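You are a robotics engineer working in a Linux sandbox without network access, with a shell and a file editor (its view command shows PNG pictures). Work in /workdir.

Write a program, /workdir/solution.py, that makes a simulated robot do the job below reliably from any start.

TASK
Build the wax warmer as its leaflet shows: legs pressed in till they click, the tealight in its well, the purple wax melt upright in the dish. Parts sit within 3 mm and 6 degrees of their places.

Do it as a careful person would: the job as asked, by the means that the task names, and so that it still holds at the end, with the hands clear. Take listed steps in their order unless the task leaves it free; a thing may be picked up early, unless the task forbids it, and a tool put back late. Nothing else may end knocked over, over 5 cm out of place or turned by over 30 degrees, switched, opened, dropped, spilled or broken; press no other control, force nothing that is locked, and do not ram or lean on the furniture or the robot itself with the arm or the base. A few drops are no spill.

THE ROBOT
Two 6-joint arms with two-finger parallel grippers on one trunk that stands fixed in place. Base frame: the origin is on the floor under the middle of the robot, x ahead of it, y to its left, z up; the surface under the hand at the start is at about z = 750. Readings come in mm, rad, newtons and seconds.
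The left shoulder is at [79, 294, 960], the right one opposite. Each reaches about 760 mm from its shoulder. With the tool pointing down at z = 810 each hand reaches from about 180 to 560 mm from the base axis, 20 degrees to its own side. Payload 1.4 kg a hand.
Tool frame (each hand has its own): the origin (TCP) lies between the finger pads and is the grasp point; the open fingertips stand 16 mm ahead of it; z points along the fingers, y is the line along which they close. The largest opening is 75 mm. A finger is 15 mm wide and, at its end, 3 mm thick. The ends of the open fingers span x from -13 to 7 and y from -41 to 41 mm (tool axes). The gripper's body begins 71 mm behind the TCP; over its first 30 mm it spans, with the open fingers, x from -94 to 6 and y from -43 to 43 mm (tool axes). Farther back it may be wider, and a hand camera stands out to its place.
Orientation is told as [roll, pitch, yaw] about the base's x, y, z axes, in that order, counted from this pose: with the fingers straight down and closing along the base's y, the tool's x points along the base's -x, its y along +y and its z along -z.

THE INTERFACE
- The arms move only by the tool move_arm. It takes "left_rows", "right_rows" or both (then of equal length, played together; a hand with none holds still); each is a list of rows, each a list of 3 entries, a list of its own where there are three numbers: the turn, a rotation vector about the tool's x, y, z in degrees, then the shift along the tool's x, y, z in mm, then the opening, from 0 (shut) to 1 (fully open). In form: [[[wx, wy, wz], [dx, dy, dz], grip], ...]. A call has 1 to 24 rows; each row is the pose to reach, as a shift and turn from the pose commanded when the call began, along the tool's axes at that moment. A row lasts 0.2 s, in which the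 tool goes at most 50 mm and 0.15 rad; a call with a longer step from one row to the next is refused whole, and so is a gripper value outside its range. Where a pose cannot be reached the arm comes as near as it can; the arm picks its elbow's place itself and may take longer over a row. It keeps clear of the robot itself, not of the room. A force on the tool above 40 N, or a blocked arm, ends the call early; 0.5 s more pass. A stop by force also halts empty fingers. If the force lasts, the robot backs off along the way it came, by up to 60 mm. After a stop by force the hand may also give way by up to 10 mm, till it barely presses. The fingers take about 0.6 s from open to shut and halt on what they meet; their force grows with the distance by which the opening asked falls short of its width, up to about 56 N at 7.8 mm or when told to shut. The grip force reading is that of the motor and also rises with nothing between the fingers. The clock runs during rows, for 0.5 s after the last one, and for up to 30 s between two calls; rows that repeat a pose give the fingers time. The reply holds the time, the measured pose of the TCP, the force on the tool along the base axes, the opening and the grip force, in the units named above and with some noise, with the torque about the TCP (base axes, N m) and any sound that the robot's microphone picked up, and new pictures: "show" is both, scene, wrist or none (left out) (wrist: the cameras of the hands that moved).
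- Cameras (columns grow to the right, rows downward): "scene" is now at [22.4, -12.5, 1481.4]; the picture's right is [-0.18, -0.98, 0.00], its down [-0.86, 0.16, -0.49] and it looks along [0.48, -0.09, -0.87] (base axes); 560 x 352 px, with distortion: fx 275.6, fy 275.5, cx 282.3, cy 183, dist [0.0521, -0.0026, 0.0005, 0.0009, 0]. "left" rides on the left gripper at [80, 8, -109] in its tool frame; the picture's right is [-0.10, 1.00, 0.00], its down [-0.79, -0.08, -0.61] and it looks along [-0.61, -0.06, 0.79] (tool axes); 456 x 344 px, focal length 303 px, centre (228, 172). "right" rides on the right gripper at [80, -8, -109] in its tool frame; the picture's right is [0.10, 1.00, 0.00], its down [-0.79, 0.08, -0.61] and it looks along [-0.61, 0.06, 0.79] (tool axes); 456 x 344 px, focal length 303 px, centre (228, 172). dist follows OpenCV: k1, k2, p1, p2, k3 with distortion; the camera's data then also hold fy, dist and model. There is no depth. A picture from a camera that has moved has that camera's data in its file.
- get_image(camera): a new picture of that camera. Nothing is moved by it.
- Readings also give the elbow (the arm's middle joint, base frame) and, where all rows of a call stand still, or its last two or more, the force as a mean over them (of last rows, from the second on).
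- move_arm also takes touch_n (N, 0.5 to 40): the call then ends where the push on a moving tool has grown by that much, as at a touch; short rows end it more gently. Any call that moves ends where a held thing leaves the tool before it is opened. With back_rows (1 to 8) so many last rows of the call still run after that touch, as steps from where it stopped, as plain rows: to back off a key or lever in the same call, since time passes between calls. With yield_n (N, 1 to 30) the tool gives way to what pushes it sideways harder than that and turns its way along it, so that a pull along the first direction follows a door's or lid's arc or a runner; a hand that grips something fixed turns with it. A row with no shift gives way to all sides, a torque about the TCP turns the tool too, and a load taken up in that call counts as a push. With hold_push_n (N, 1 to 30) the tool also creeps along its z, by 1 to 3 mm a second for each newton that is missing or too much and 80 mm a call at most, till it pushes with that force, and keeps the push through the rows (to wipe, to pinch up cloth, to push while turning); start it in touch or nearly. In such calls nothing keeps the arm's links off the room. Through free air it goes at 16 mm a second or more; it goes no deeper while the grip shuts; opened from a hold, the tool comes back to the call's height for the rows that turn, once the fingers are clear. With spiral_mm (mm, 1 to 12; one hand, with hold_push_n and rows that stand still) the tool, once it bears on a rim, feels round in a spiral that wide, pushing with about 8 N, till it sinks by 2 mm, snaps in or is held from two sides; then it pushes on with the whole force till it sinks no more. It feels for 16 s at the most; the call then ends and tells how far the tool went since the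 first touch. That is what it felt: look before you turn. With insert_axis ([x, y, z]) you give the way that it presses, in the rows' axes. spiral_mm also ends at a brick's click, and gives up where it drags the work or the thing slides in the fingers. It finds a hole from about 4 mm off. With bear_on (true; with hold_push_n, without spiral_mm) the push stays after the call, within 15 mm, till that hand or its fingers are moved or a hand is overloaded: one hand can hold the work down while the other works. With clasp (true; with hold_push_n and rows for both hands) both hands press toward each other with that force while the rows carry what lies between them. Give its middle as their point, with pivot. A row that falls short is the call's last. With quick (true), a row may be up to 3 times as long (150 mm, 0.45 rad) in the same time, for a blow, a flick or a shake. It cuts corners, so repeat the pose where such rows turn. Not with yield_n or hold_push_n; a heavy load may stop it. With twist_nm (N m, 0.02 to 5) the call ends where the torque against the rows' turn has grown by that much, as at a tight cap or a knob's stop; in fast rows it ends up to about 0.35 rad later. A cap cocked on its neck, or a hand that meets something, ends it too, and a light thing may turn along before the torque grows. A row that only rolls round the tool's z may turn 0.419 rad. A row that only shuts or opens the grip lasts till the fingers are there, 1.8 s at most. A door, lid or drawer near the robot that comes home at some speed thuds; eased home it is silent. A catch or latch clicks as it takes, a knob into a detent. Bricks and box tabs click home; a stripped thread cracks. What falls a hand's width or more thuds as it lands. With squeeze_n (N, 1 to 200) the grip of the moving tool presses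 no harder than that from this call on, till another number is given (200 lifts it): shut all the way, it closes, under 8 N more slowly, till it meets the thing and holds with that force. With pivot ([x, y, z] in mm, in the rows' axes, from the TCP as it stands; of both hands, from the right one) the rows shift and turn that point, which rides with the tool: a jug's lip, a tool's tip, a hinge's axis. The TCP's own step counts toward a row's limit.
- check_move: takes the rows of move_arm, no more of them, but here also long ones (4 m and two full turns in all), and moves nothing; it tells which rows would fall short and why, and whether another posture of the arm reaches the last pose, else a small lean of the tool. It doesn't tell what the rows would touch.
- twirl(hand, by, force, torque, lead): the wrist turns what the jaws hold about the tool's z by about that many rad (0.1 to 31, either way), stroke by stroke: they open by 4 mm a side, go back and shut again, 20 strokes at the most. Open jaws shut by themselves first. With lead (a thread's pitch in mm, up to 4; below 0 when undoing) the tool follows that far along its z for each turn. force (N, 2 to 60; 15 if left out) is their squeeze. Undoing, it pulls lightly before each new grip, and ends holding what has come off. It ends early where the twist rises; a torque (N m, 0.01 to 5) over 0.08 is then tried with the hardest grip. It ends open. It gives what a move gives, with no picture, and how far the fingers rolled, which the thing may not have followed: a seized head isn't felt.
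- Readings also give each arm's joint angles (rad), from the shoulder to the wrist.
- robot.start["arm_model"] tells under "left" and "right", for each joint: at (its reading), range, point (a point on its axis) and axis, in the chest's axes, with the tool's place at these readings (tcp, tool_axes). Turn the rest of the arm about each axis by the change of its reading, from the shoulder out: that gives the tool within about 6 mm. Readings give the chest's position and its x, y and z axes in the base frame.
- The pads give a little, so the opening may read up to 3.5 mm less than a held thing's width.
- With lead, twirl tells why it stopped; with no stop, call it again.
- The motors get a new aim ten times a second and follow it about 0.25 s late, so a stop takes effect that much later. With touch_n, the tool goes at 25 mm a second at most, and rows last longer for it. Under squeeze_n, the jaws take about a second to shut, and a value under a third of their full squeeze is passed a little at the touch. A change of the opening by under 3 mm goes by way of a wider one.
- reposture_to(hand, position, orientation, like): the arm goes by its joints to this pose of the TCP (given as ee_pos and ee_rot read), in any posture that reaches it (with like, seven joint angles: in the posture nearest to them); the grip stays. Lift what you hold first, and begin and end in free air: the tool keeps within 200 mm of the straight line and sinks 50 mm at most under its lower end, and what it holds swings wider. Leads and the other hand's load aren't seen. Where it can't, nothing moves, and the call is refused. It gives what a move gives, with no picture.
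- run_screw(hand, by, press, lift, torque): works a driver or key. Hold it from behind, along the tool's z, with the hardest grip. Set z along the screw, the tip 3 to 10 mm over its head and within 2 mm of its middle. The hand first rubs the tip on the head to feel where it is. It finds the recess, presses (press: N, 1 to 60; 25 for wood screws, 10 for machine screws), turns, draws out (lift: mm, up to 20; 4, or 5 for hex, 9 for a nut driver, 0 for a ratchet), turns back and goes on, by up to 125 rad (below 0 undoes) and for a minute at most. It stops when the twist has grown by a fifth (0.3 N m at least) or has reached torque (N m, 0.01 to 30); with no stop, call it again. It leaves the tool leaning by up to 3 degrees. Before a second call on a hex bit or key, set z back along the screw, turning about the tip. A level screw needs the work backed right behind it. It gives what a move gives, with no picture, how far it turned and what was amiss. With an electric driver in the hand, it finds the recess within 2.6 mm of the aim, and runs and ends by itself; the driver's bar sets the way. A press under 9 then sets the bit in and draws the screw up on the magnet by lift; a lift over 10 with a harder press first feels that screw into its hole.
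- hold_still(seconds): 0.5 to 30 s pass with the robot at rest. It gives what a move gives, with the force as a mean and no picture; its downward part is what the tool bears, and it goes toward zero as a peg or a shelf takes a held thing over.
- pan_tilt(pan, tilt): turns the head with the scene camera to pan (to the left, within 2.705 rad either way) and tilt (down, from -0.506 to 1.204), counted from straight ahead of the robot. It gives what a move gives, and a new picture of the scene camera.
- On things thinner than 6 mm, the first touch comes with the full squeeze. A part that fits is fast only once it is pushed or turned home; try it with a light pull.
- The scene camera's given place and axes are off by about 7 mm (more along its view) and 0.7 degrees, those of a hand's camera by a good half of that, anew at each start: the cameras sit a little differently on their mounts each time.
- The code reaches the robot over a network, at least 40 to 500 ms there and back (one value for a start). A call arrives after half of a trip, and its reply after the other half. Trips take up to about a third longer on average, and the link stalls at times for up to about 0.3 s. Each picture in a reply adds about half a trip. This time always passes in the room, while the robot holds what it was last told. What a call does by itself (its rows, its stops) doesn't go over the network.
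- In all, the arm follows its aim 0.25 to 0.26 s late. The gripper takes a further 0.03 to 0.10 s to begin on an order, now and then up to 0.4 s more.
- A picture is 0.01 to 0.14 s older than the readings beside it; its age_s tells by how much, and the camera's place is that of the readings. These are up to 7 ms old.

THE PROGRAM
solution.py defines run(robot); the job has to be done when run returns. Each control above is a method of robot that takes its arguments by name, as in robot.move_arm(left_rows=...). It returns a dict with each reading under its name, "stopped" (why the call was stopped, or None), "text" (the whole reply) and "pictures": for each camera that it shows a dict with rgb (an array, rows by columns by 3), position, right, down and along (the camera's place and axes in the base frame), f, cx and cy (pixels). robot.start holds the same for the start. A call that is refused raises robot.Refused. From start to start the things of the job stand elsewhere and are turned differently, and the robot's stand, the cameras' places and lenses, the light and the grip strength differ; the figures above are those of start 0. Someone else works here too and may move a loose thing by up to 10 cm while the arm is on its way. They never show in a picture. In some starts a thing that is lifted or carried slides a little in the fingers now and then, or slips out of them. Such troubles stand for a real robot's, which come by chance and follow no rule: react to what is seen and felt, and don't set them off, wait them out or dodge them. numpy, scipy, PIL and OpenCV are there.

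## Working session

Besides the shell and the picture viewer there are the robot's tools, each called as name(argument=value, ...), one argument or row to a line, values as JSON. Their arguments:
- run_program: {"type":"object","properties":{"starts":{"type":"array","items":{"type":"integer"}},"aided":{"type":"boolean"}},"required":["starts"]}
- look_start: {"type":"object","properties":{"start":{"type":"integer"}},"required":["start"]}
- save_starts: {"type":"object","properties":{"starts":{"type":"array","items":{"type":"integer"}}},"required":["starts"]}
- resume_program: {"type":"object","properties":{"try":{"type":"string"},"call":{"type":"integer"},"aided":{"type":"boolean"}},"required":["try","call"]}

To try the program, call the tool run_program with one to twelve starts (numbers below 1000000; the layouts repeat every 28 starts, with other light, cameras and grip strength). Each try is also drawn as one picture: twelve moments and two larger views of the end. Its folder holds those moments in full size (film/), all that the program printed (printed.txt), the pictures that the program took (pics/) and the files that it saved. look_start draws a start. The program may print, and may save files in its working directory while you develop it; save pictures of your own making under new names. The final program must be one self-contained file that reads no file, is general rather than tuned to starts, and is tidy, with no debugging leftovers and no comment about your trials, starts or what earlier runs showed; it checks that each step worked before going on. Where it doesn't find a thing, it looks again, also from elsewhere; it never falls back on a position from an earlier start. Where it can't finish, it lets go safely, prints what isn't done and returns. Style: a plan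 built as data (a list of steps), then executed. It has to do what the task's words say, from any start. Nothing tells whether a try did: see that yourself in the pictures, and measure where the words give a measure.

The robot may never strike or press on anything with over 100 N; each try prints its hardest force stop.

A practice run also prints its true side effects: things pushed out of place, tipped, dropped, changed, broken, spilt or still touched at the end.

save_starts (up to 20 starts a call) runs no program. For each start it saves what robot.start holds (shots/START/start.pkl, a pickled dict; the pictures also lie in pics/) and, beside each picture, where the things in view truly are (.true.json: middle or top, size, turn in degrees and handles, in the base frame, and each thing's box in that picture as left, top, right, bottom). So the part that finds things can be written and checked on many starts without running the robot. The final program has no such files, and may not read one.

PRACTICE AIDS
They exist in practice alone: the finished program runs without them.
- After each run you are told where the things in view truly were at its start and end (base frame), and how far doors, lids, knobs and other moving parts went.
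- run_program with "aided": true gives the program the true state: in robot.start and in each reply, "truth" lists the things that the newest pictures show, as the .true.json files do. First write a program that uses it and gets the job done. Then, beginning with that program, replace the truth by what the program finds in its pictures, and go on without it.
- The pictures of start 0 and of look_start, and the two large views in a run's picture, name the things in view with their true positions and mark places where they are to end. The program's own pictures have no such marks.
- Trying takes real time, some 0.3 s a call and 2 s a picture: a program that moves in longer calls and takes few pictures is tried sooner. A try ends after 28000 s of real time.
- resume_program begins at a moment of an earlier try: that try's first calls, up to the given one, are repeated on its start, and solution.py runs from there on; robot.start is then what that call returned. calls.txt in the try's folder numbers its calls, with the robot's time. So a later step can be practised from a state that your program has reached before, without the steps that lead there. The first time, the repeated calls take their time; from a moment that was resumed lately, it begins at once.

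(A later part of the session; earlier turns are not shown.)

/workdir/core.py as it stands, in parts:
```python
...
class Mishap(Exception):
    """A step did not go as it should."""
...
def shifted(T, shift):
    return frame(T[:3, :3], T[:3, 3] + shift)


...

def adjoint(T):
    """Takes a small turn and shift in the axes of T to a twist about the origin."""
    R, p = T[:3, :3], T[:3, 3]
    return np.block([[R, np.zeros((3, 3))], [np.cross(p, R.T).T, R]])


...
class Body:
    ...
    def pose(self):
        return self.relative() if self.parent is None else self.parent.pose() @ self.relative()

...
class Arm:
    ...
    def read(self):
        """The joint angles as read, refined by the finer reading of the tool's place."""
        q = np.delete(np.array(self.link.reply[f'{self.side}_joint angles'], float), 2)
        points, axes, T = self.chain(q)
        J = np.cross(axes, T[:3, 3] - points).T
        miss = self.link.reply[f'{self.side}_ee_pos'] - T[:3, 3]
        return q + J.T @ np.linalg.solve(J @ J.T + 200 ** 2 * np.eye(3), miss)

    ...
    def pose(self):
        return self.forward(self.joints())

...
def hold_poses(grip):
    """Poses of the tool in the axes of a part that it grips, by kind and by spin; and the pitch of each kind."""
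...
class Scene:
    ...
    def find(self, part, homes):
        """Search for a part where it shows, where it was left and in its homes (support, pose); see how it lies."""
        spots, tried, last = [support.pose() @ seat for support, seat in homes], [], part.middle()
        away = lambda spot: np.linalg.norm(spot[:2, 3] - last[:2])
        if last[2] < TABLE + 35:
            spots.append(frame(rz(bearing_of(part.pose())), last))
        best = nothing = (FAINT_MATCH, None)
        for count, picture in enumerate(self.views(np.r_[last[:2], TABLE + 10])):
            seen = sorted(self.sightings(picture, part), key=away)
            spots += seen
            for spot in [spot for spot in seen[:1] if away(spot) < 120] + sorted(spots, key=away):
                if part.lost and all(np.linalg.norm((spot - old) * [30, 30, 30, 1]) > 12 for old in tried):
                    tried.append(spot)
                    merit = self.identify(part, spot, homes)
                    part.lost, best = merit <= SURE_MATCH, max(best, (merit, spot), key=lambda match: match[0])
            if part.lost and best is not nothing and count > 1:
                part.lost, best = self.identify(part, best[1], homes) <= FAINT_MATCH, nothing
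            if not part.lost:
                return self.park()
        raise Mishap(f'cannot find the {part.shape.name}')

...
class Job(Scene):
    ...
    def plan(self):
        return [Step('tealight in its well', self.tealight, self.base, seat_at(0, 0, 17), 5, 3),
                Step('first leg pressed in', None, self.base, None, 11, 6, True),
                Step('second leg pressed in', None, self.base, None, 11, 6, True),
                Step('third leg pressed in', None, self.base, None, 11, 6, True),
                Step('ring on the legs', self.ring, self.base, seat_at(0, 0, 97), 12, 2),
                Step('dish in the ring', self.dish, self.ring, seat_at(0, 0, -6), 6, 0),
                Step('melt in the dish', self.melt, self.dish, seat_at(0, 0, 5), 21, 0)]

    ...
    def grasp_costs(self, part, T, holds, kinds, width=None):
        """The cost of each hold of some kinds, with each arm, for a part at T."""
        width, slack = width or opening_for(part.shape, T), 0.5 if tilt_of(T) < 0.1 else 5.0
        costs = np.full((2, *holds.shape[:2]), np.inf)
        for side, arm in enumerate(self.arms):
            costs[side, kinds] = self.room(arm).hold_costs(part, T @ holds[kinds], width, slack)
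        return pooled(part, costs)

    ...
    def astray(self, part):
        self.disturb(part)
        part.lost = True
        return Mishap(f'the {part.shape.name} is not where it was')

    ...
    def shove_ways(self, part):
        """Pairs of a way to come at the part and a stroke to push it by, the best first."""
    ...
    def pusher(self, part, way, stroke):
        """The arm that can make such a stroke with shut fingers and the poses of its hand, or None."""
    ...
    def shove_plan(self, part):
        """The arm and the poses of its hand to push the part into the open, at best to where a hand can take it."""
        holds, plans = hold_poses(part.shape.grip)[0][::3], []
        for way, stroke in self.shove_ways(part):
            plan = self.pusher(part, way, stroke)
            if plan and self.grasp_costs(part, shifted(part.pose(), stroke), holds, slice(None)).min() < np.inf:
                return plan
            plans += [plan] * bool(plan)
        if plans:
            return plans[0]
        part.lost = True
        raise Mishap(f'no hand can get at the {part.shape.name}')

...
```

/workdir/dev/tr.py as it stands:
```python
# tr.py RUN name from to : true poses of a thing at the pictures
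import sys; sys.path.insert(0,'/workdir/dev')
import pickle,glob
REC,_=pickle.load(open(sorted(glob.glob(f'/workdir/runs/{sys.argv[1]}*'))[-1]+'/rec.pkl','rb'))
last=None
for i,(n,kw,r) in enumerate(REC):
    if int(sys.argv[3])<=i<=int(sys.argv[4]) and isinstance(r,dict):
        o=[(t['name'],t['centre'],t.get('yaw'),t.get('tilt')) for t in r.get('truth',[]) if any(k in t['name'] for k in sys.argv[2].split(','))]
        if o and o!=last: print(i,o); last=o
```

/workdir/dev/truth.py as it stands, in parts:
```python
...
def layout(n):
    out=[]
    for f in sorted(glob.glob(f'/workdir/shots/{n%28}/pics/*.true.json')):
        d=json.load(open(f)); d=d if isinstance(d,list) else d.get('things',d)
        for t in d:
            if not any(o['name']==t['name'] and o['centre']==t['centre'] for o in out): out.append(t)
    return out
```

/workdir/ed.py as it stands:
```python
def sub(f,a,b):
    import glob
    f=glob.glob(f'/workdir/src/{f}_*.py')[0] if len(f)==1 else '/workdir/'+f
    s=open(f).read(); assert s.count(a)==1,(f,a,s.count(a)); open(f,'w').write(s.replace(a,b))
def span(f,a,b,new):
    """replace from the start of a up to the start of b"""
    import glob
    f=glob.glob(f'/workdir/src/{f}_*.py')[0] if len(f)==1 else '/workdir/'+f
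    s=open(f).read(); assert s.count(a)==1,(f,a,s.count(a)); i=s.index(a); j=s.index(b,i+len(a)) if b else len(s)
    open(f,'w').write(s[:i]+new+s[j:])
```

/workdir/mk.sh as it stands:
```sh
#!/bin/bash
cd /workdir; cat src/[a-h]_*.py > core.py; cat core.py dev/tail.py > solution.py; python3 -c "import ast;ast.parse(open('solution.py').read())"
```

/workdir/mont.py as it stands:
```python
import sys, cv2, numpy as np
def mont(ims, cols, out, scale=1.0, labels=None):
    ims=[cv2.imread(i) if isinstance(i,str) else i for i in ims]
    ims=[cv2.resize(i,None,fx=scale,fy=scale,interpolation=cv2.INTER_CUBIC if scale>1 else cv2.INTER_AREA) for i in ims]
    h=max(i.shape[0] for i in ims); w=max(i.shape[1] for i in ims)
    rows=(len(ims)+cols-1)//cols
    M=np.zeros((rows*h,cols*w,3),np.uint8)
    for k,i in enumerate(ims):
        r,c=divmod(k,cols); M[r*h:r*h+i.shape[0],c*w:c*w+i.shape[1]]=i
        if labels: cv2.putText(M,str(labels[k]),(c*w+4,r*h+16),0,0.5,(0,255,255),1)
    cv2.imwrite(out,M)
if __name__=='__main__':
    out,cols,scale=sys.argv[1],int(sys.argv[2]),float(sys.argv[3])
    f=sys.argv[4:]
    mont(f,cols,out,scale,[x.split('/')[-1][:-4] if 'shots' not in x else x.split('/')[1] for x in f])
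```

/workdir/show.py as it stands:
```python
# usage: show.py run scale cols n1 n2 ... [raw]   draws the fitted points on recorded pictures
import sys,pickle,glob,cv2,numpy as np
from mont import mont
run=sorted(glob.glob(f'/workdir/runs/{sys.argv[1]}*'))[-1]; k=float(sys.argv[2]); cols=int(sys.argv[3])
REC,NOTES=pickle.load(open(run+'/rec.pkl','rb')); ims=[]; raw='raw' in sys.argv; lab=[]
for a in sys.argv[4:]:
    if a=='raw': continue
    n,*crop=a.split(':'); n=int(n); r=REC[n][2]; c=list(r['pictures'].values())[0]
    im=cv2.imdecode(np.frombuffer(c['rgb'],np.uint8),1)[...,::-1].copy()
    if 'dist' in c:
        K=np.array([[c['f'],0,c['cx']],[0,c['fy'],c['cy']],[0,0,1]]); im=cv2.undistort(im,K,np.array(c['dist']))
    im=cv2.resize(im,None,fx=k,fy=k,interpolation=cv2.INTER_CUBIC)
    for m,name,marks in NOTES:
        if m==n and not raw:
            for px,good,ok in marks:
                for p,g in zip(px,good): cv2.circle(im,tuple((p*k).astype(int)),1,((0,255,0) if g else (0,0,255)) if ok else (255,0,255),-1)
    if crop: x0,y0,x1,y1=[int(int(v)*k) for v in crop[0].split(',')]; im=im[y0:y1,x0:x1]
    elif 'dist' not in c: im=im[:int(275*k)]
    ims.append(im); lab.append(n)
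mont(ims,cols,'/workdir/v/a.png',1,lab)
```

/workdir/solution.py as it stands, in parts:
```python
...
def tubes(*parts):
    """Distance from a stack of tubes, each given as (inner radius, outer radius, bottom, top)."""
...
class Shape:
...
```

```bash
cd /workdir; for s in 280 283 284 289 290; do echo "== $s"; grep "GRASP\|MISHAP\|WEIGH\|INJECT " runs/047_start$s/dbg.txt | grep -v "injected drop" | sed -n '/INJECT/,$p' | grep -v "GRASP \(ring on\|dish in\|melt in\)" | sed 's/  */ /g; s/ cpu.*//; s/ q \[[^]]*\]//; s/ middle//; s/ on None//; s/pressed in//' | cut -c1-90; done; grep -n "INJECT drop" -B2 runs/047_start296/dbg.txt | cut -c1-100
```

```text
== 280
INJECT drop leg [570.9 -29.6 854.8]
 WEIGH leg merit 0.3 [593.2 -46.3 755.7] tilt 90 dir 138
 WEIGH leg merit 3.5 [613.1 -63.8 755.7] tilt 90 dir 136
 WEIGH leg merit 0.0 [613.2 -64. 755.7] tilt 90 dir 136
MISHAP the left arm has no free way
 WEIGH leg merit 7.0 [617.2 -67.9 756. ] tilt 89 dir 136
GRASP none
MISHAP no hand can get at the leg
 WEIGH leg merit 5.9 [619.1 -69.3 755.8] tilt 90 dir -44
GRASP leg put down left pitch 130 h 12 head -44 to [288.9 38.1 755.7]
 WEIGH leg merit 11.0 [310. -4.8 757. ] tilt 90 dir -61
GRASP first leg  right pitch 65 h 72 head -61 to [570.7 -27.2 760.6]
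GRASP second leg  left pitch 30 h 61 head 62 to [564.4 43.4 760.6]
GRASP third leg  left pitch 25 h 61 head -8 to [506.1 2.8 760.7]
INJECT drop leg [524.9 249.7 844.5]
GRASP held third leg  [506.1 2.9 760.7]
== 283
INJECT drop leg [528.5 11. 864.6]
 WEIGH leg merit 9.7 [480.3 10.2 755.8] tilt 90 dir -130
GRASP leg put down right pitch -80 h 78 head 50 to [ 431.5 -239.9 755.7]
MISHAP the fingers missed the leg
 WEIGH leg merit 9.7 [504. -6.6 755.8] tilt 90 dir -127
GRASP leg put down left pitch -90 h 34 head 53 to [552. 226.2 755.7]
 WEIGH leg merit 10.4 [528.2 184.8 755.6] tilt 90 dir -120
GRASP third leg  left pitch 65 h 72 head -120 to [441.8 -92. 760.8]
== 284
INJECT drop leg [533.5 -9.3 854.2]
 WEIGH leg merit 6.7 [579.6 32.6 755.7] tilt 90 dir 113
GRASP none
GRASP shove left [541.3 91.4 769.2] [541.9 13.2 769.2] tilt 35 head -7
 WEIGH leg merit 3.0 [599.8 -22.2 751.7] tilt 100 dir -68
 WEIGH leg merit 1.3 [561.5 -35.9 755.7] tilt 90 dir -73
 WEIGH leg merit 2.1 [555.2 -16.8 755.6] tilt 90 dir -79
 WEIGH leg merit 0.0 [555. -16.9 755.6] tilt 90 dir -79
 WEIGH leg merit 9.5 [581.6 28.1 755.2] tilt 91 dir 111
GRASP none
GRASP shove left [544.7 87.6 769.2] [543.5 9.3 769.2] tilt 35 head -8
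 WEIGH leg merit 1.4 [598.2 -12.9 752.9] tilt 100 dir -63
 WEIGH leg merit 6.1 [582.3 26. 755.5] tilt 90 dir 112
GRASP none
GRASP shove left [553.1 84.2 769.2] [552.2 5.9 769.2] tilt 35 head 52
 WEIGH leg merit 0.0 [578.2 -43.6 755.5] tilt 90 dir 111
 WEIGH leg merit 9.8 [571.1 -11.3 755.7] tilt 90 dir 127
 WEIGH leg merit 9.0 [571. -10.8 755.7] tilt 90 dir 127
GRASP leg put back left pitch -55 h 76 head -53 to [493.5 105.9 761.2]
GRASP first leg  right pitch 35 h 77 head 43 to [531.6 -11. 760.8]
GRASP second leg  left pitch 35 h 61 head 73 to [502.4 -75.4 760.9]
GRASP third leg  left pitch 25 h 61 head -17 to [460.7 -17.2 760.8]
INJECT drop ring [388.3 47.1 850.4]
 WEIGH ring merit 9.7 [380.8 52.2 753.9] tilt 0 dir -164
== 289
INJECT drop leg [ 490.2 -241.8 861.9]
 WEIGH leg merit 2.0 [ 452.6 -301.1 755.7] tilt 90 dir -11
 WEIGH leg merit 9.8 [ 432.9 -297.3 756. ] tilt 90 dir 169
GRASP leg put down right pitch -85 h 77 head -11 to [ 393.9 -335.2 755.7]
 WEIGH leg merit 7.4 [ 370.3 -293. 755.7] tilt 90 dir 120
GRASP first leg  right pitch 65 h 72 head 120 to [ 493.1 -252.8 760.8]
GRASP second leg  right pitch 35 h 77 head -24 to [ 495.1 -182.1 760.8]
GRASP third leg  right pitch 25 h 61 head 16 to [ 432.3 -215.7 760.9]
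INJECT drop leg [ 598.3 -179.9 916.6]
 WEIGH leg merit 2.9 [ 562.3 -197.6 768.8] tilt 80 dir 179
 WEIGH leg merit 3.0 [ 550.2 -193. 774.3] tilt 90 dir -168
 WEIGH leg merit -0.8 [ 550.3 -192.7 774.3] tilt 90 dir -167
 WEIGH leg merit 0.0 [ 550.3 -192.4 774.2] tilt 90 dir -167
 WEIGH leg merit 1.7 [ 456.4 -201.6 793.9] tilt 120 dir -40
 WEIGH leg merit 0.0 [ 550.3 -192.4 774.2] tilt 90 dir -167
 WEIGH leg merit 3.1 [ 557.8 -184.7 777.9] tilt 89 dir -168
 WEIGH leg merit 3.5 [ 559. -184. 774.6] tilt 68 dir 82
 WEIGH leg merit 3.5 [ 537.4 -169.8 787.4] tilt 90 dir -167
 WEIGH leg merit 5.5 [ 537.2 -170.1 787.3] tilt 91 dir -163
GRASP leg put back right pitch -45 h 77 head 17 to [ 594.1 -175.7 761. ]
MISHAP the leg is not where it was
 WEIGH leg merit 3.2 [ 583.2 -194.5 768. ] tilt 80 dir 175
 WEIGH leg merit 2.6 [ 566.2 -198.5 767.3] tilt 82 dir -179
 WEIGH leg merit 0.6 [ 599. -110.5 763.4] tilt 76 dir 173
 WEIGH leg merit 0.0 [ 566.3 -198.5 767.3] tilt 82 dir -179
 WEIGH leg merit 1.7 [593.3 -79.5 766.9] tilt 81 dir -176
 WEIGH leg merit 1.1 [ 454. -204.7 792.6] tilt 121 dir -44
 WEIGH leg merit 1.7 [ 467.8 -220.7 823.3] tilt 96 dir -52
 WEIGH leg merit 4.5 [ 556.7 -185.4 777.5] tilt 90 dir 14
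 WEIGH leg merit 1.4 [ 527.4 -223.3 755.8] tilt 90 dir 16
 WEIGH leg merit 4.2 [ 544.6 -187.1 778.5] tilt 90 dir -167
 WEIGH leg merit 0.0 [ 544.6 -187. 778.5] tilt 90 dir -167
 WEIGH leg merit 0.0 [ 544.7 -187. 778.5] tilt 90 dir -167
 WEIGH leg merit 0.0 [ 544.6 -186.9 778.5] tilt 90 dir -167
 WEIGH leg merit 2.5 [ 570.4 -228.1 755.7] tilt 90 dir -169
 WEIGH leg merit 1.9 [ 571.1 -228.2 755.7] tilt 90 dir -166
 WEIGH leg merit 0.0 [ 571. -228.2 755.7] tilt 90 dir -166
 WEIGH leg merit -4.0 [ 571.1 -228.1 755.7] tilt 90 dir -166
 WEIGH leg merit 6.0 [ 547.3 -187.7 777.4] tilt 90 dir -166
 WEIGH leg merit 7.7 [ 546.8 -186.9 777.9] tilt 90 dir -167
GRASP leg put down right pitch -80 h 54 head 13 to [ 411.6 -156.3 755.7]
MISHAP cannot bring the leg to its place as it is held
GRASP held leg put down [ 411. -107.7 776.2]
 WEIGH leg merit 10.6 [ 377.8 -136.1 755.9] tilt 90 dir -148
GRASP leg put back right pitch -55 h 76 head 32 to [ 594.4 -175.3 760.9]
GRASP third leg  right pitch 25 h 61 head -14 to [ 432.4 -214.4 760.8]
MISHAP the right arm was stopped in row 5 (right hand): the held thing left the tool; the 
 WEIGH ring merit 7.5 [473.4 -43.7 768. ] tilt 0 dir -118 on ring rest
== 290
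INJECT drop leg [497.1 -64.4 861.2]
 WEIGH leg merit 0.0 [497.3 -64.2 861.2] tilt 0 dir -165
 WEIGH leg merit -0.8 [496.9 -64.4 861.3] tilt 0 dir 127
 WEIGH leg merit 2.1 [386.7 63.3 755.8] tilt 90 dir 49
 WEIGH leg merit 7.5 [418.6 101. 755.7] tilt 90 dir 50
GRASP first leg  left pitch 65 h 72 head 50 to [489.8 -69.1 760.5]
GRASP second leg  left pitch 35 h 61 head -17 to [ 447.2 -125.5 760.6]
GRASP third leg  right pitch 35 h 61 head 3 to [418.9 -60.1 760.6]
INJECT drop leg [417.4 -58.8 861.3]
 WEIGH leg merit -2.0 [417.3 -58.5 861.3] tilt 0 dir -135
 WEIGH leg merit 7.9 [284.5 -52.1 755.8] tilt 90 dir -108
GRASP leg put back right pitch -65 h 74 head 72 to [587.8 -24.5 760.9]
GRASP third leg  left pitch 40 h 60 head -28 to [418.9 -60.1 760.6]
224-  #220 l n12 p [493.2  29.6 869.6] F [0 1 0] w 18.1  
225-  #221 l n2 p [493.1  29.7 869.8] F [0 0 0] w 0.0  
226:INJECT drop leg [497.8  32.1 860.1]
```

```bash
cd /workdir && cp -r src src_v10; grep -n "fingers missed" -B14 runs/047_start283/dbg.txt | sed 's/  */ /g' | cut -c1-130; grep "GRASP leg put down right" runs/047_start283/dbg.txt | cut -c1-120
```

```text
247- #237 r n4 p [475.7 -12.5 809. ] F [2 2 0] w 22.2 
248- pic #239 r leg(66 80 d0.3)
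249- #240 r n4 p [473.9 -13.7 793.7] F [0 0 0] w 22.2 
250- #241 r n4 p [473.6 -11.3 793. ] F [0 1 0] w 22.2 
251- #242 r n5 p [470.9 -12.9 790.3] F [1 0 0] w 22.2 
252- #243 r n6 p [475. -12.2 794.5] F [ 0 -1 0] w 22.2 
253- pic #245 r leg(70 94 d0.5)
254- #246 r n6 p [474.2 -13.2 781.5] F [-1 0 4] w 22.3 lag [ -3 38 9 -14 -14 -7]
255- pic #248 r leg(69 83 d0.9)
256- #249 r n2 p [474.4 -12.8 781. ] F [0 0 9] w 22.3 lag [ 0 45 19 -34 -9 -5]
257- pic #251 r leg(68 84 d0.5)
258- #252 r n2 p [474.2 -11.9 780.6] F [-1 -1 8] w 22.3 lag [ 0 45 27 -48 1 -3]
259- pic #254 r leg(69 77 d1.0)
260- #255 r n2 p [473.8 -8.4 781. ] F [-1 0 7] w 0.0 lag [ -4 46 27 -41 5 -7]
261:MISHAP the fingers missed the leg
GRASP leg put down right pitch -80 h 78 head 50 q [ 0.6  1.1  1.   0.9  1.5 -0.2] to [ 431.5 -239.9  755.7] cpu 42
```

```bash
cd /workdir && python3 show.py 047_start283 1.6 3 245:100,40,380,250 248:100,40,380,250 254:100,40,380,250; python3 dev/tr.py 047_start283 "warmer leg" 239 256 | sed "s/('warmer leg', \[[0-9.]*, [-0-9.]*, 810.0\], [-0-9.]*, 0),*//g"
```

```text
239 [('warmer leg', [490.0, 4.0, 756.0], -40.0, 90),  ]
255 [('warmer leg', [513.0, -14.0, 756.0], 142.0, 90),  ]
```

View /workdir/v/a.png

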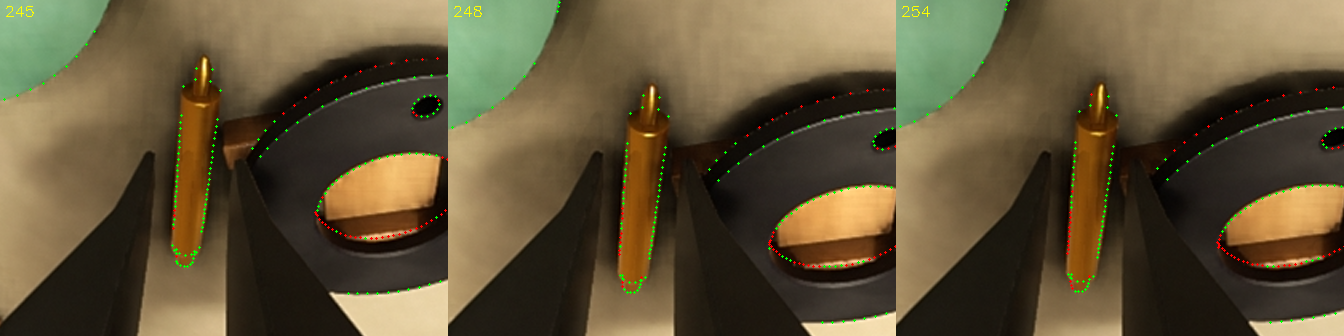

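```bash
cd /workdir && python3 -c "
import sys; sys.path.insert(0,'dev'); import truth
print([ {k:t[k] for k in t if k in ('name','size')} for t in truth.layout(3) if 'rest' in t['name']])"
```

```text
[{'name': 'ring rest', 'size': [64.0, 100.0, 14.0]}]
```

```bash
cd /workdir && python3 -c "
from ed import *
sub('b',\"Shape('ring rest', 59, 14, tubes((0, 56, 0, 13.5)), [])\",\"Shape('ring rest', 60, 14, tubes((0, 60, 0, 13.5)), [])\")"; ./mk.sh; grep -n "^DROP" solution.py; OMP_NUM_THREADS=1 python3 dev/plans.py 1 3 9 17
```

```text
2119:DROP = {}
1 (0, 0) r25 e2.5 g31 | l40 e2.0 g26 | l45 e1.9 g31 | r30 e1.1 g44 | r25 e1.5 g39 | r25 e2.6 g33 | r25 e2.5 g38
3 (0, 0) r25 e2.4 g46 | r40 e1.1 g26 | r50 e1.0 g25 | l55 e1.1 g36 | r25 e1.5 g39 | r25 e2.0 g53 | r25 e2.4 g52
9 (0, 0) r25 e2.4 g32 | r35 e1.0 g19 | r30 e1.0 g20 | r25 e1.1 g24 | r25 e1.6 g38 | r25 e2.4 g54 | r30 e1.9 g26
17 (0, 0) l30 e1.3 g25 | r35 e1.7 g25 | r40 e1.6 g30 | l25 e2.0 g42 | l35 e2.5 g36 | r25 e2.6 g25 | l35 e1.5 g18
```

run_program(
  starts=[281,285,286,287,288,292,293,294,295,297],
  aided=true,
)

```text
start 281: the program ran to its end; ended at 793 s after 470 calls; force stops 0; side effects: none; picture: runs/048_start281/film.png
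truly, at the start (base frame, mm): warmer base middle [519.0, -100.0, 761.0], turned 72.0 degrees; beeswax tealight middle [343.0, -426.0, 758.0], turned -101.0 degrees; dish ring middle [365.0, 86.0, 768.0], turned -39.0 degrees; warmer dish middle [325.0, -329.0, 763.0], turned -123.0 degrees; wax melt middle [343.0, -211.0, 762.0], turned 40.0 degrees; warmer leg middle [487.0, 112.0, 810.0], turned 115.0 degrees; warmer leg middle [508.0, 66.0, 810.0], turned 115.0 degrees; warmer leg middle [530.0, 21.0, 810.0], turned 115.0 degrees; ring rest middle [365.0, 86.0, 757.0], turned -59.0 degrees; leg block middle [508.0, 66.0, 761.0], turned -65.0 degrees; wax warmer leaflet middle [536.0, -400.0, 883.0], turned -90.0 degrees; pin block middle [230.0, 470.0, 767.0], turned -90.0 degrees
truly, at the end (base frame, mm): warmer base middle [519.0, -101.0, 761.0], turned 72.0 degrees; beeswax tealight middle [519.0, -100.0, 775.0], turned -50.0 degrees; dish ring middle [519.0, -100.0, 851.0], turned -49.0 degrees; warmer dish middle [518.0, -100.0, 854.0], turned -84.0 degrees; wax melt middle [518.0, -100.0, 858.0], turned 20.0 degrees; warmer leg middle [550.0, -73.0, 810.0], turned 102.0 degrees; warmer leg middle [527.0, -140.0, 811.0], turned 96.0 degrees; warmer leg middle [480.0, -87.0, 810.0], turned 112.0 degrees; wick pin middle [229.0, 471.0, 807.0], turned 90.0 degrees; pin block middle [230.0, 470.0, 767.0], turned -90.0 degrees; ball mould leaflet middle [438.0, 610.0, 883.0], turned -90.0 degrees; wax warmer leaflet middle [536.0, -400.0, 883.0], turned -90.0 degrees; mould tube middle [262.0, -877.0, 809.0], turned 90.0 degrees
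the melt is not where it was; trying again

start 285: the program ran to its end; ended at 756 s after 466 calls; force stops 0; side effects: none; picture: runs/048_start285/film.png
truly, at the start (base frame, mm): warmer base middle [477.0, -95.0, 761.0], turned -113.0 degrees; beeswax tealight middle [361.0, -135.0, 758.0], turned 104.0 degrees; dish ring middle [368.0, 94.0, 768.0], turned -79.0 degrees; warmer dish middle [365.0, -313.0, 763.0], turned 11.0 degrees; wax melt middle [554.0, 58.0, 762.0], turned 133.0 degrees; warmer leg middle [479.0, 154.0, 810.0], turned 87.0 degrees; warmer leg middle [476.0, 104.0, 810.0], turned 87.0 degrees; warmer leg middle [474.0, 54.0, 810.0], turned 87.0 degrees; ring rest middle [368.0, 94.0, 757.0], turned -99.0 degrees; leg block middle [476.0, 104.0, 761.0], turned -93.0 degrees; wick pin middle [229.0, 471.0, 807.0], turned 90.0 degrees; wax warmer leaflet middle [524.0, -406.0, 883.0], turned -91.0 degrees; pin block middle [230.0, 470.0, 767.0], turned -90.0 degrees
truly, at the end (base frame, mm): warmer base middle [476.0, -95.0, 761.0], turned -114.0 degrees; beeswax tealight middle [476.0, -96.0, 775.0], turned 102.0 degrees; dish ring middle [477.0, -95.0, 851.0], turned -114.0 degrees; warmer dish middle [477.0, -95.0, 854.0], turned 40.0 degrees; wax melt middle [477.0, -96.0, 858.0], turned 121.0 degrees; warmer leg middle [444.0, -119.0, 810.0], turned 56.0 degrees; warmer leg middle [472.0, -54.0, 810.0], turned 56.0 degrees; wick pin middle [229.0, 471.0, 807.0], turned 90.0 degrees; pin block middle [230.0, 470.0, 767.0], turned -90.0 degrees; ball mould leaflet middle [439.0, 610.0, 883.0], turned -90.0 degrees; wax warmer leaflet middle [524.0, -406.0, 883.0], turned -91.0 degrees; mould tube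 middle [262.0, -877.0, 809.0], turned 90.0 degrees; mould tube middle [318.0, -877.0, 809.0], turned 90.0 degrees
the right arm was stopped in row 11 (right hand): the held thing left the tool; the commanded pose is now the measured one; trying again

start 286: the program ran to its end; ended at 734 s after 450 calls; force stops 0; side effects: none; picture: runs/048_start286/film.png
truly, at the start (base frame, mm): warmer base middle [432.0, -12.0, 761.0], turned 175.0 degrees; beeswax tealight middle [220.0, -301.0, 758.0], turned 103.0 degrees; dish ring middle [228.0, 161.0, 768.0], turned -59.0 degrees; warmer dish middle [224.0, -166.0, 763.0], turned -11.0 degrees; wax melt middle [365.0, 88.0, 762.0], turned 103.0 degrees; warmer leg middle [391.0, 255.0, 810.0], turned 88.0 degrees; warmer leg middle [390.0, 205.0, 810.0], turned 88.0 degrees; warmer leg middle [388.0, 155.0, 810.0], turned 88.0 degrees; leg block middle [390.0, 205.0, 761.0], turned -92.0 degrees; ring rest middle [228.0, 161.0, 757.0], turned -79.0 degrees; wax warmer leaflet middle [441.0, -306.0, 883.0], turned -88.0 degrees; wick pin middle [129.0, 571.0, 807.0], turned 90.0 degrees
truly, at the end (base frame, mm): warmer base middle [432.0, -12.0, 761.0], turned 175.0 degrees; beeswax tealight middle [432.0, -13.0, 775.0], turned -72.0 degrees; dish ring middle [433.0, -13.0, 851.0], turned 55.0 degrees; warmer dish middle [434.0, -13.0, 854.0], turned 101.0 degrees; wax melt middle [432.0, -13.0, 858.0], turned 104.0 degrees; warmer leg middle [399.0, 11.0, 810.0], turned 54.0 degrees; warmer leg middle [429.0, -53.0, 810.0], turned -5.0 degrees; warmer leg middle [470.0, 5.0, 810.0], turned 24.0 degrees; pin block middle [130.0, 570.0, 767.0], turned -90.0 degrees; ball mould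 leaflet middle [338.0, 710.0, 883.0], turned -90.0 degrees; clamp ring middle [0.0, 585.0, 767.0], turned 90.0 degrees; mould tube middle [218.0, -777.0, 809.0], turned 90.0 degrees; mould tube middle [162.0, -777.0, 809.0], turned 90.0 degrees; wax warmer leaflet middle [441.0, -306.0, 883.0], turned -88.0 degrees; upper mould half middle [-30.0, 700.0, 774.0], turned 90.0 degrees; mould tube middle [218.0, -833.0, 809.0], turned 90.0 degrees
the left arm was out of reach; trying again

start 287: the program ran to its end; ended at 866 s after 534 calls; force stops 0; side effects: none; picture: runs/048_start287/film.png
truly, at the start (base frame, mm): warmer base middle [526.0, -19.0, 761.0], turned -93.0 degrees; beeswax tealight middle [312.0, -48.0, 758.0], turned 132.0 degrees; dish ring middle [353.0, 177.0, 768.0], turned -47.0 degrees; warmer dish middle [297.0, -334.0, 763.0], turned 100.0 degrees; wax melt middle [406.0, -74.0, 762.0], turned 52.0 degrees; warmer leg middle [510.0, 201.0, 810.0], turned 107.0 degrees; warmer leg middle [525.0, 153.0, 810.0], turned 107.0 degrees; warmer leg middle [539.0, 105.0, 810.0], turned 107.0 degrees; ring rest middle [353.0, 177.0, 757.0], turned -67.0 degrees; leg block middle [525.0, 153.0, 761.0], turned -73.0 degrees; pin block middle [230.0, 520.0, 767.0], turned -90.0 degrees; wax warmer leaflet middle [539.0, -331.0, 883.0], turned -87.0 degrees; clamp ring middle [100.0, 535.0, 767.0], turned 90.0 degrees
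truly, at the end (base frame, mm): warmer base middle [526.0, -19.0, 761.0], turned -92.0 degrees; beeswax tealight middle [526.0, -18.0, 775.0], turned 159.0 degrees; dish ring middle [526.0, -19.0, 851.0], turned -92.0 degrees; warmer dish middle [526.0, -19.0, 854.0], turned 176.0 degrees; wax melt middle [526.0, -19.0, 858.0], turned 66.0 degrees; warmer leg middle [504.0, -53.0, 810.0], turned 79.0 degrees; warmer leg middle [507.0, 18.0, 810.0], turned 97.0 degrees; wick pin middle [229.0, 521.0, 807.0], turned 90.0 degrees; pin block middle [230.0, 520.0, 767.0], turned -90.0 degrees; ball mould leaflet middle [439.0, 660.0, 883.0], turned -90.0 degrees; mould tube middle [262.0, -827.0, 809.0], turned 90.0 degrees; mould tube middle [318.0, -827.0, 809.0], turned 90.0 degrees; wax warmer leaflet middle [539.0, -331.0, 883.0], turned -87.0 degrees; mould tube middle [262.0, -883.0, 809.0], turned 90.0 degrees

start 288: the program ran to its end; ended at 718 s after 434 calls; force stops 0; side effects: none; picture: runs/048_start288/film.png
truly, at the start (base frame, mm): warmer base middle [467.0, -116.0, 761.0], turned -14.0 degrees; beeswax tealight middle [317.0, -83.0, 758.0], turned -161.0 degrees; dish ring middle [371.0, 72.0, 768.0], turned -50.0 degrees; warmer dish middle [359.0, -317.0, 763.0], turned 43.0 degrees; wax melt middle [579.0, 13.0, 762.0], turned 113.0 degrees; warmer leg middle [505.0, 165.0, 810.0], turned 92.0 degrees; warmer leg middle [507.0, 115.0, 810.0], turned 92.0 degrees; warmer leg middle [508.0, 65.0, 810.0], turned 92.0 degrees; wick pin middle [229.0, 471.0, 807.0], turned 90.0 degrees; pin block middle [230.0, 470.0, 767.0], turned -90.0 degrees; ball mould leaflet middle [438.0, 610.0, 883.0], turned -90.0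 degrees; upper mould half middle [70.0, 600.0, 774.0], turned 90.0 degrees; ring rest middle [371.0, 72.0, 757.0], turned -70.0 degrees; wax warmer leaflet middle [544.0, -410.0, 883.0], turned -90.0 degrees; leg block middle [507.0, 115.0, 761.0], turned -88.0 degrees
truly, at the end (base frame, mm): warmer base middle [467.0, -115.0, 761.0], turned -14.0 degrees; beeswax tealight middle [467.0, -116.0, 775.0], turned -175.0 degrees; dish ring middle [467.0, -115.0, 851.0], turned -134.0 degrees; warmer dish middle [466.0, -115.0, 854.0], turned 71.0 degrees; wax melt middle [466.0, -114.0, 858.0], turned 99.0 degrees; warmer leg middle [428.0, -127.0, 810.0], turned 56.0 degrees; warmer leg middle [477.0, -75.0, 810.0], turned 126.0 degrees; wick pin middle [229.0, 471.0, 807.0], turned 90.0 degrees; pin block middle [230.0, 470.0, 767.0], turned -90.0 degrees; ball mould leaflet middle [438.0, 610.0, 883.0], turned -90.0 degrees; wax warmer leaflet middle [544.0, -410.0, 883.0], turned -90.0 degrees; mould tube middle [262.0, -877.0, 809.0], turned 90.0 degrees

start 292: the program ran to its end; ended at 694 s after 479 calls; force stops 0; side effects: none; picture: runs/048_start292/film.png
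truly, at the start (base frame, mm): warmer base middle [528.0, -138.0, 761.0], turned 2.0 degrees; beeswax tealight middle [471.0, -378.0, 758.0], turned 144.0 degrees; dish ring middle [511.0, 92.0, 768.0], turned -97.0 degrees; warmer dish middle [464.0, -286.0, 763.0], turned 39.0 degrees; wax melt middle [393.0, -409.0, 762.0], turned -122.0 degrees; warmer leg middle [689.0, 28.0, 810.0], turned 71.0 degrees; warmer leg middle [673.0, -19.0, 810.0], turned 71.0 degrees; warmer leg middle [656.0, -66.0, 810.0], turned 71.0 degrees; ring rest middle [511.0, 92.0, 757.0], turned -117.0 degrees; wick pin middle [329.0, 421.0, 807.0], turned 90.0 degrees; pin block middle [330.0, 420.0, 767.0], turned -90.0 degrees; wax warmer leaflet middle [637.0, -431.0, 883.0], turned -89.0 degrees
truly, at the end (base frame, mm): warmer base middle [528.0, -138.0, 761.0], turned 2.0 degrees; beeswax tealight middle [529.0, -138.0, 775.0], turned 178.0 degrees; dish ring middle [527.0, -138.0, 851.0], turned -118.0 degrees; warmer dish middle [528.0, -137.0, 854.0], turned 66.0 degrees; wax melt middle [529.0, -137.0, 858.0], turned -81.0 degrees; warmer leg middle [493.0, -160.0, 810.0], turned 41.0 degrees; warmer leg middle [526.0, -97.0, 810.0], turned 73.0 degrees; warmer leg middle [564.0, -157.0, 810.0], turned 45.0 degrees; wick pin middle [329.0, 421.0, 807.0], turned 90.0 degrees; pin block middle [330.0, 420.0, 767.0], turned -90.0 degrees; mould seal middle [290.0, 710.0, 770.0], turned 90.0 degrees; seal rest middle [290.0, 710.0, 761.0], turned 90.0 degrees; ball mould leaflet middle [539.0, 560.0, 883.0], turned -90.0 degrees

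start 293: the program ran to its end; ended at 717 s after 456 calls; force stops 0; side effects: none; picture: runs/048_start293/film.png
truly, at the start (base frame, mm): warmer base middle [484.0, -36.0, 761.0], turned 152.0 degrees; beeswax tealight middle [323.0, -177.0, 758.0], turned -27.0 degrees; dish ring middle [274.0, 146.0, 768.0], turned -83.0 degrees; warmer dish middle [233.0, -32.0, 763.0], turned 150.0 degrees; wax melt middle [377.0, 30.0, 762.0], turned 5.0 degrees; warmer leg middle [433.0, 198.0, 810.0], turned 92.0 degrees; warmer leg middle [435.0, 148.0, 810.0], turned 92.0 degrees; warmer leg middle [437.0, 98.0, 810.0], turned 92.0 degrees; ring rest middle [274.0, 146.0, 757.0], turned -103.0 degrees; leg block middle [435.0, 148.0, 761.0], turned -88.0 degrees; wax warmer leaflet middle [494.0, -360.0, 883.0], turned -90.0 degrees
truly, at the end (base frame, mm): warmer base middle [484.0, -36.0, 761.0], turned 152.0 degrees; beeswax tealight middle [484.0, -35.0, 775.0], turned -3.0 degrees; dish ring middle [484.0, -36.0, 851.0], turned -88.0 degrees; warmer dish middle [484.0, -36.0, 854.0], turned 35.0 degrees; wax melt middle [483.0, -35.0, 858.0], turned 9.0 degrees; warmer leg middle [463.0, -1.0, 810.0], turned 72.0 degrees; warmer leg middle [465.0, -72.0, 810.0], turned 33.0 degrees; wick pin middle [179.0, 521.0, 807.0], turned 90.0 degrees; pin block middle [180.0, 520.0, 767.0], turned -90.0 degrees; ball mould leaflet middle [389.0, 660.0, 883.0], turned -90.0 degrees; clamp ring middle [50.0, 535.0, 767.0], turned 90.0 degrees; upper mould half middle [20.0, 650.0, 774.0], turned 90.0 degrees; mould tube middle [212.0, -827.0, 809.0], turned 90.0 degrees; mould tube middle [268.0, -827.0, 809.0], turned 90.0 degrees;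 wax warmer leaflet middle [494.0, -360.0, 883.0], turned -90.0 degrees; mould tube middle [268.0, -883.0, 809.0], turned 90.0 degrees
the right arm was out of reach; trying again

start 294: the program ran to its end; ended at 728 s after 462 calls; force stops 0; side effects: none; picture: runs/048_start294/film.png
truly, at the start (base frame, mm): warmer base middle [437.0, 69.0, 761.0], turned 176.0 degrees; beeswax tealight middle [447.0, -64.0, 758.0], turned -88.0 degrees; dish ring middle [404.0, 251.0, 768.0], turned -40.0 degrees; warmer dish middle [389.0, -144.0, 763.0], turned -166.0 degrees; wax melt middle [396.0, -264.0, 762.0], turned -27.0 degrees; warmer leg middle [602.0, 182.0, 810.0], turned 104.0 degrees; warmer leg middle [615.0, 133.0, 810.0], turned 104.0 degrees; warmer leg middle [627.0, 85.0, 810.0], turned 104.0 degrees; ring rest middle [404.0, 251.0, 757.0], turned -60.0 degrees; wax warmer leaflet middle [596.0, -255.0, 883.0], turned -91.0 degrees; leg block middle [615.0, 133.0, 761.0], turned -76.0 degrees
truly, at the end (base frame, mm): warmer base middle [437.0, 69.0, 761.0], turned 175.0 degrees; beeswax tealight middle [438.0, 68.0, 775.0], turned -72.0 degrees; dish ring middle [437.0, 69.0, 851.0], turned -65.0 degrees; warmer dish middle [437.0, 69.0, 854.0], turned -150.0 degrees; wax melt middle [437.0, 69.0, 858.0], turned 8.0 degrees; warmer leg middle [474.0, 87.0, 810.0], turned 97.0 degrees; warmer leg middle [434.0, 28.0, 810.0], turned 115.0 degrees; warmer leg middle [404.0, 92.0, 810.0], turned 95.0 degrees; wick pin middle [279.0, 621.0, 807.0], turned 90.0 degrees; clamp ring middle [150.0, 635.0, 767.0], turned 90.0 degrees; pin block middle [280.0, 620.0, 767.0], turned -90.0 degrees; mould tube middle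 [312.0, -727.0, 809.0], turned 90.0 degrees; mould tube middle [368.0, -727.0, 809.0], turned 90.0 degrees; mould tube middle [312.0, -783.0, 809.0], turned 90.0 degrees; thumb nut middle [220.0, -780.0, 758.0], turned 90.0 degrees; mould tube middle [368.0, -783.0, 809.0], turned 90.0 degrees

start 295: the program ran to its end; ended at 674 s after 445 calls; force stops 0; side effects: none; picture: runs/048_start295/film.png
truly, at the start (base frame, mm): warmer base middle [353.0, -87.0, 761.0], turned -58.0 degrees; beeswax tealight middle [291.0, -241.0, 758.0], turned 13.0 degrees; dish ring middle [421.0, 199.0, 768.0], turned -91.0 degrees; warmer dish middle [376.0, -218.0, 763.0], turned -87.0 degrees; wax melt middle [310.0, -342.0, 762.0], turned -56.0 degrees; warmer leg middle [583.0, 191.0, 810.0], turned 85.0 degrees; warmer leg middle [578.0, 141.0, 810.0], turned 85.0 degrees; warmer leg middle [574.0, 92.0, 810.0], turned 85.0 degrees; wick pin middle [229.0, 521.0, 807.0], turned 90.0 degrees; pin block middle [230.0, 520.0, 767.0], turned -90.0 degrees; wax warmer leaflet middle [544.0, -360.0, 883.0], turned -90.0 degrees; ball mould leaflet middle [439.0, 660.0, 883.0], turned -90.0 degrees; ring rest middle [421.0, 199.0, 757.0], turned -111.0 degrees
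truly, at the end (base frame, mm): warmer base middle [353.0, -87.0, 761.0], turned -58.0 degrees; beeswax tealight middle [353.0, -87.0, 775.0], turned -4.0 degrees; dish ring middle [353.0, -87.0, 851.0], turned -178.0 degrees; warmer dish middle [352.0, -87.0, 854.0], turned -64.0 degrees; wax melt middle [352.0, -87.0, 858.0], turned 16.0 degrees; warmer leg middle [317.0, -68.0, 810.0], turned 32.0 degrees; warmer leg middle [354.0, -128.0, 810.0], turned 22.0 degrees; warmer leg middle [388.0, -66.0, 810.0], turned 22.0 degrees; wick pin middle [229.0, 521.0, 807.0], turned 90.0 degrees; pin block middle [230.0, 520.0, 767.0], turned -90.0 degrees; ball mould leaflet middle [439.0, 660.0, 883.0], turned -90.0 degrees; mould tube middle [262.0, -827.0, 809.0], turned 90.0 degrees; mould tube middle [318.0, -827.0, 809.0], turned 90.0 degrees; mould tube middle [262.0, -883.0, 809.0], turned 90.0 degrees

start 297: the program ran to its end; ended at 1030 s after 558 calls; force stops 0; side effects: none; picture: runs/048_start297/film.png
truly, at the start (base frame, mm): warmer base middle [497.0, -85.0, 761.0], turned 170.0 degrees; beeswax tealight middle [273.0, -203.0, 758.0], turned -155.0 degrees; dish ring middle [309.0, 57.0, 768.0], turned -84.0 degrees; warmer dish middle [272.0, -129.0, 763.0], turned -100.0 degrees; wax melt middle [535.0, 31.0, 762.0], turned -158.0 degrees; warmer leg middle [434.0, 147.0, 810.0], turned 85.0 degrees; warmer leg middle [429.0, 98.0, 810.0], turned 85.0 degrees; warmer leg middle [425.0, 48.0, 810.0], turned 85.0 degrees; wick pin middle [179.0, 471.0, 807.0], turned 90.0 degrees; pin block middle [180.0, 470.0, 767.0], turned -90.0 degrees; ball mould leaflet middle [389.0, 610.0, 883.0], turned -90.0 degrees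; ring rest middle [309.0, 57.0, 757.0], turned -104.0 degrees; leg block middle [429.0, 98.0, 761.0], turned -95.0 degrees; clamp ring middle [50.0, 485.0, 767.0], turned 90.0 degrees; wax warmer leaflet middle [465.0, -390.0, 883.0], turned -99.0 degrees; upper mould half middle [20.0, 600.0, 774.0], turned 90.0 degrees
truly, at the end (base frame, mm): warmer base middle [497.0, -85.0, 761.0], turned 171.0 degrees; beeswax tealight middle [497.0, -85.0, 775.0], turned -114.0 degrees; dish ring middle [498.0, -85.0, 851.0], turned -69.0 degrees; warmer dish middle [498.0, -85.0, 854.0], turned -139.0 degrees; wax melt middle [498.0, -85.0, 858.0], turned 165.0 degrees; warmer leg middle [466.0, -58.0, 810.0], turned 70.0 degrees; warmer leg middle [491.0, -125.0, 810.0], turned -31.0 degrees; warmer leg middle [536.0, -70.0, 810.0], turned 41.0 degrees; wick pin middle [179.0, 471.0, 807.0], turned 90.0 degrees; pin block middle [180.0, 470.0, 767.0], turned -90.0 degrees; ball mould leaflet middle [389.0, 610.0, 883.0], turned -90.0 degrees; clamp ring middle [50.0, 485.0, 767.0], turned 90.0 degrees; upper mould half middle [20.0, 600.0, 774.0], turned 90.0 degrees; wax warmer leaflet middle [465.0, -390.0, 883.0], turned -99.0 degrees; mould tube middle [268.0, -877.0, 809.0], turned 90.0 degrees
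the right arm was out of reach; trying again
the melt is not where it was; trying again
```

```bash
cd /workdir && grep -c "MISHAP the .* out of reach" runs/04[2348]*/dbg.txt | grep -v ":0"; for s in 286 294 297; do echo == $s; grep -n "MISHAP the .* out of reach" -B5 -A3 runs/048_start$s/dbg.txt | sed 's/  */ /g' | cut -c1-330; done; echo; grep -c "snap" runs/048*/dbg.txt | tr '\n' ' '; grep "GRASP" runs/048_start287/dbg.txt | cut -c1-60
```

```text
runs/042_start174/dbg.txt:1
runs/043_start209/dbg.txt:1
runs/048_start286/dbg.txt:1
runs/048_start293/dbg.txt:1
runs/048_start297/dbg.txt:1
== 286
54- pic #55 r teali(79 98 d0.1)
55- = off [ 1.6 -3.2 42.1] tilt 0.3 in hand [-4.6 0. 25. ] 10.5
56- #56 r n3 p [427.1 -8.4 814.4] F [2 2 0] w 36.8 
57- #57 l n24 p [ 199.9 75.8 1056.4] F [0 0 0] w 74.9 
58- #58 l n18 p [ 160.9 35. 1015.7] F [0 0 0] w 74.9 ['left hand out of reach, approached as far as the arm can: row 6 (row 6: the arm would meet the other arm; short by 7.0 mm and 0.052 rad)']
59:MISHAP the left arm was out of reach
60-back_off cpu 13
61- #59 l n7 p [ 160.4 35.6 1086.2] F [ 0 1 -1] w 74.9 
62- #60 r n8 p [424.8 -5.5 885.6] F [ 0 -1 0] w 36.8 
== 294
== 297
338- #332 r n3 p [298.5 85.3 799.2] F [-1 -1 0] w 47.7 
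339- #333 r n6 p [299.6 87.8 802.3] F [0 1 0] w 47.7 
340- #334 r n5 p [299. 86.3 802.1] F [0 0 0] w 47.7 
341- pic #336 r ring(209 88 d0.8)
342- #337 r n5 p [298. 86.6 790.7] F [1 2 4] w 47.7 ["right hand out of reach, approached as far as the arm can: row 5 (row 5: the arm would meet the robot's body; short by 5.0 mm and 0.0 rad)"]
343:MISHAP the right arm was out of reach
344-back_off cpu 42
345- #338 r n8 p [298.2 85.3 856.9] F [ 0 1 -1] w 47.7 lag [ -1 -7 -24 25 -2 1]
346-survey cpu 42

runs/048_start281/dbg.txt:3 runs/048_start285/dbg.txt:3 runs/048_start286/dbg.txt:3 runs/048_start287/dbg.txt:3 runs/048_start288/dbg.txt:3 runs/048_start292/dbg.txt:3 runs/048_start293/dbg.txt:3 runs/048_start294/dbg.txt:3 runs/048_start295/dbg.txt:3 runs/048_start297/dbg.txt:3 GRASP tealight in its well left pitch 25 h 26 head -60 q [ 1
GRASP first leg pressed in left pitch 35 h 77 head -76 q [ 0
GRASP second leg pressed in left pitch 25 h 61 head -26 q [ 
GRASP third leg pressed in left pitch 30 h 61 head -16 q [ 0
GRASP ring on the legs right pitch 25 h 18 head 80 q [ 1.1  
GRASP dish in the ring right pitch 25 h 34 head -50 q [-0.1 
GRASP dish in the ring right pitch 25 h 34 head 35 q [ 0.5  
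GRASP melt in the dish left pitch 30 h 32 head -50 q [0.9 0.
```

```bash
cd /workdir && cat > /tmp/e5.py <<'EOF'
from ed import *
sub('g',"all(np.linalg.norm((spot - old) * [30, 30, 30, 1]) > 12 for old in tried)","all(apart(spot, old) > 12 for old in tried)")
sub('a',"def adjoint(T):",'''def apart(A, B):
    """How far two poses differ, with a turn counted at 30 mm from their origins."""
    return np.linalg.norm((A - B) * [30, 30, 30, 1])


def adjoint(T):''')
span('h',"        holds, plans = hold_poses(part.shape.grip)[0][::3], []","        part.lost = True\n        raise Mishap(f'no hand",'''        holds, first = hold_poses(part.shape.grip)[0][::3], None
        for way, stroke in self.shove_ways(part):
            plan = self.pusher(part, way, stroke)
            if plan and self.grasp_costs(part, shifted(part.pose(), stroke), holds, slice(None)).min() < np.inf:
                return plan
            first = first or plan
        if first:
            return first
''')
EOF
PYTHONPATH=. python3 /tmp/e5.py; ./mk.sh; awk 'length>120' core.py; grep -n "apart" core.py; python3 - <<'EOF'
import ast,re,collections
s=open('/workdir/core.py').read(); t=ast.parse(s)
words=collections.Counter(re.findall(r'[A-Za-z_]\w*',s))
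defs=[n.name for n in ast.walk(t) if isinstance(n,(ast.FunctionDef,ast.ClassDef))]+[x.id for n in t.body if isinstance(n,ast.Assign) for x in ast.walk(n.targets[0]) if isinstance(x,ast.Name)]+[a.asname or a.name for n in t.body if isinstance(n,(ast.Import,ast.ImportFrom)) for a in n.names]
print('unused:',[d for d in defs if words[d]<2])
for f in ast.walk(t):
    if isinstance(f,ast.FunctionDef):
        st={n.id for n in ast.walk(f) if isinstance(n,ast.Name) and isinstance(n.ctx,ast.Store)}; ld={n.id for n in ast.walk(f) if isinstance(n,ast.Name) and isinstance(n.ctx,ast.Load)}
        if st-ld-{'_'}: print(f.name,st-ld-{'_'})
print([w for w in ('truth','open(','pickle','sleep','trial ','debug') if w in s])
EOF
export OMP_NUM_THREADS=1; python3 dev/legs.py 9.100 2.4; cp core.py solution.py; rm -rf src_v10; cp -r src src_v10; wc -l solution.py
```

```text
98:def apart(A, B):
1061:        self.apart = 38 + min(15 * (arm.snags + other.snags), 30)
1068:        other = (np.linalg.norm(centres[:, None] - self.other[0], axis=2) - self.other[1]).min(1) - self.apart
1377:                if part.lost and all(apart(spot, old) > 12 for old in tried):
unused: ['run']
[]
9 100 (537,-275) dir 12 wall 691: shove(27,12) > r115/76 down90 > r65/68 SEAT 11s
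2 4 (621,56) dir 67 wall 641: shove(-2,70) > l-90/18 down90 > l55/69 SEAT 13s
1969 solution.py
```

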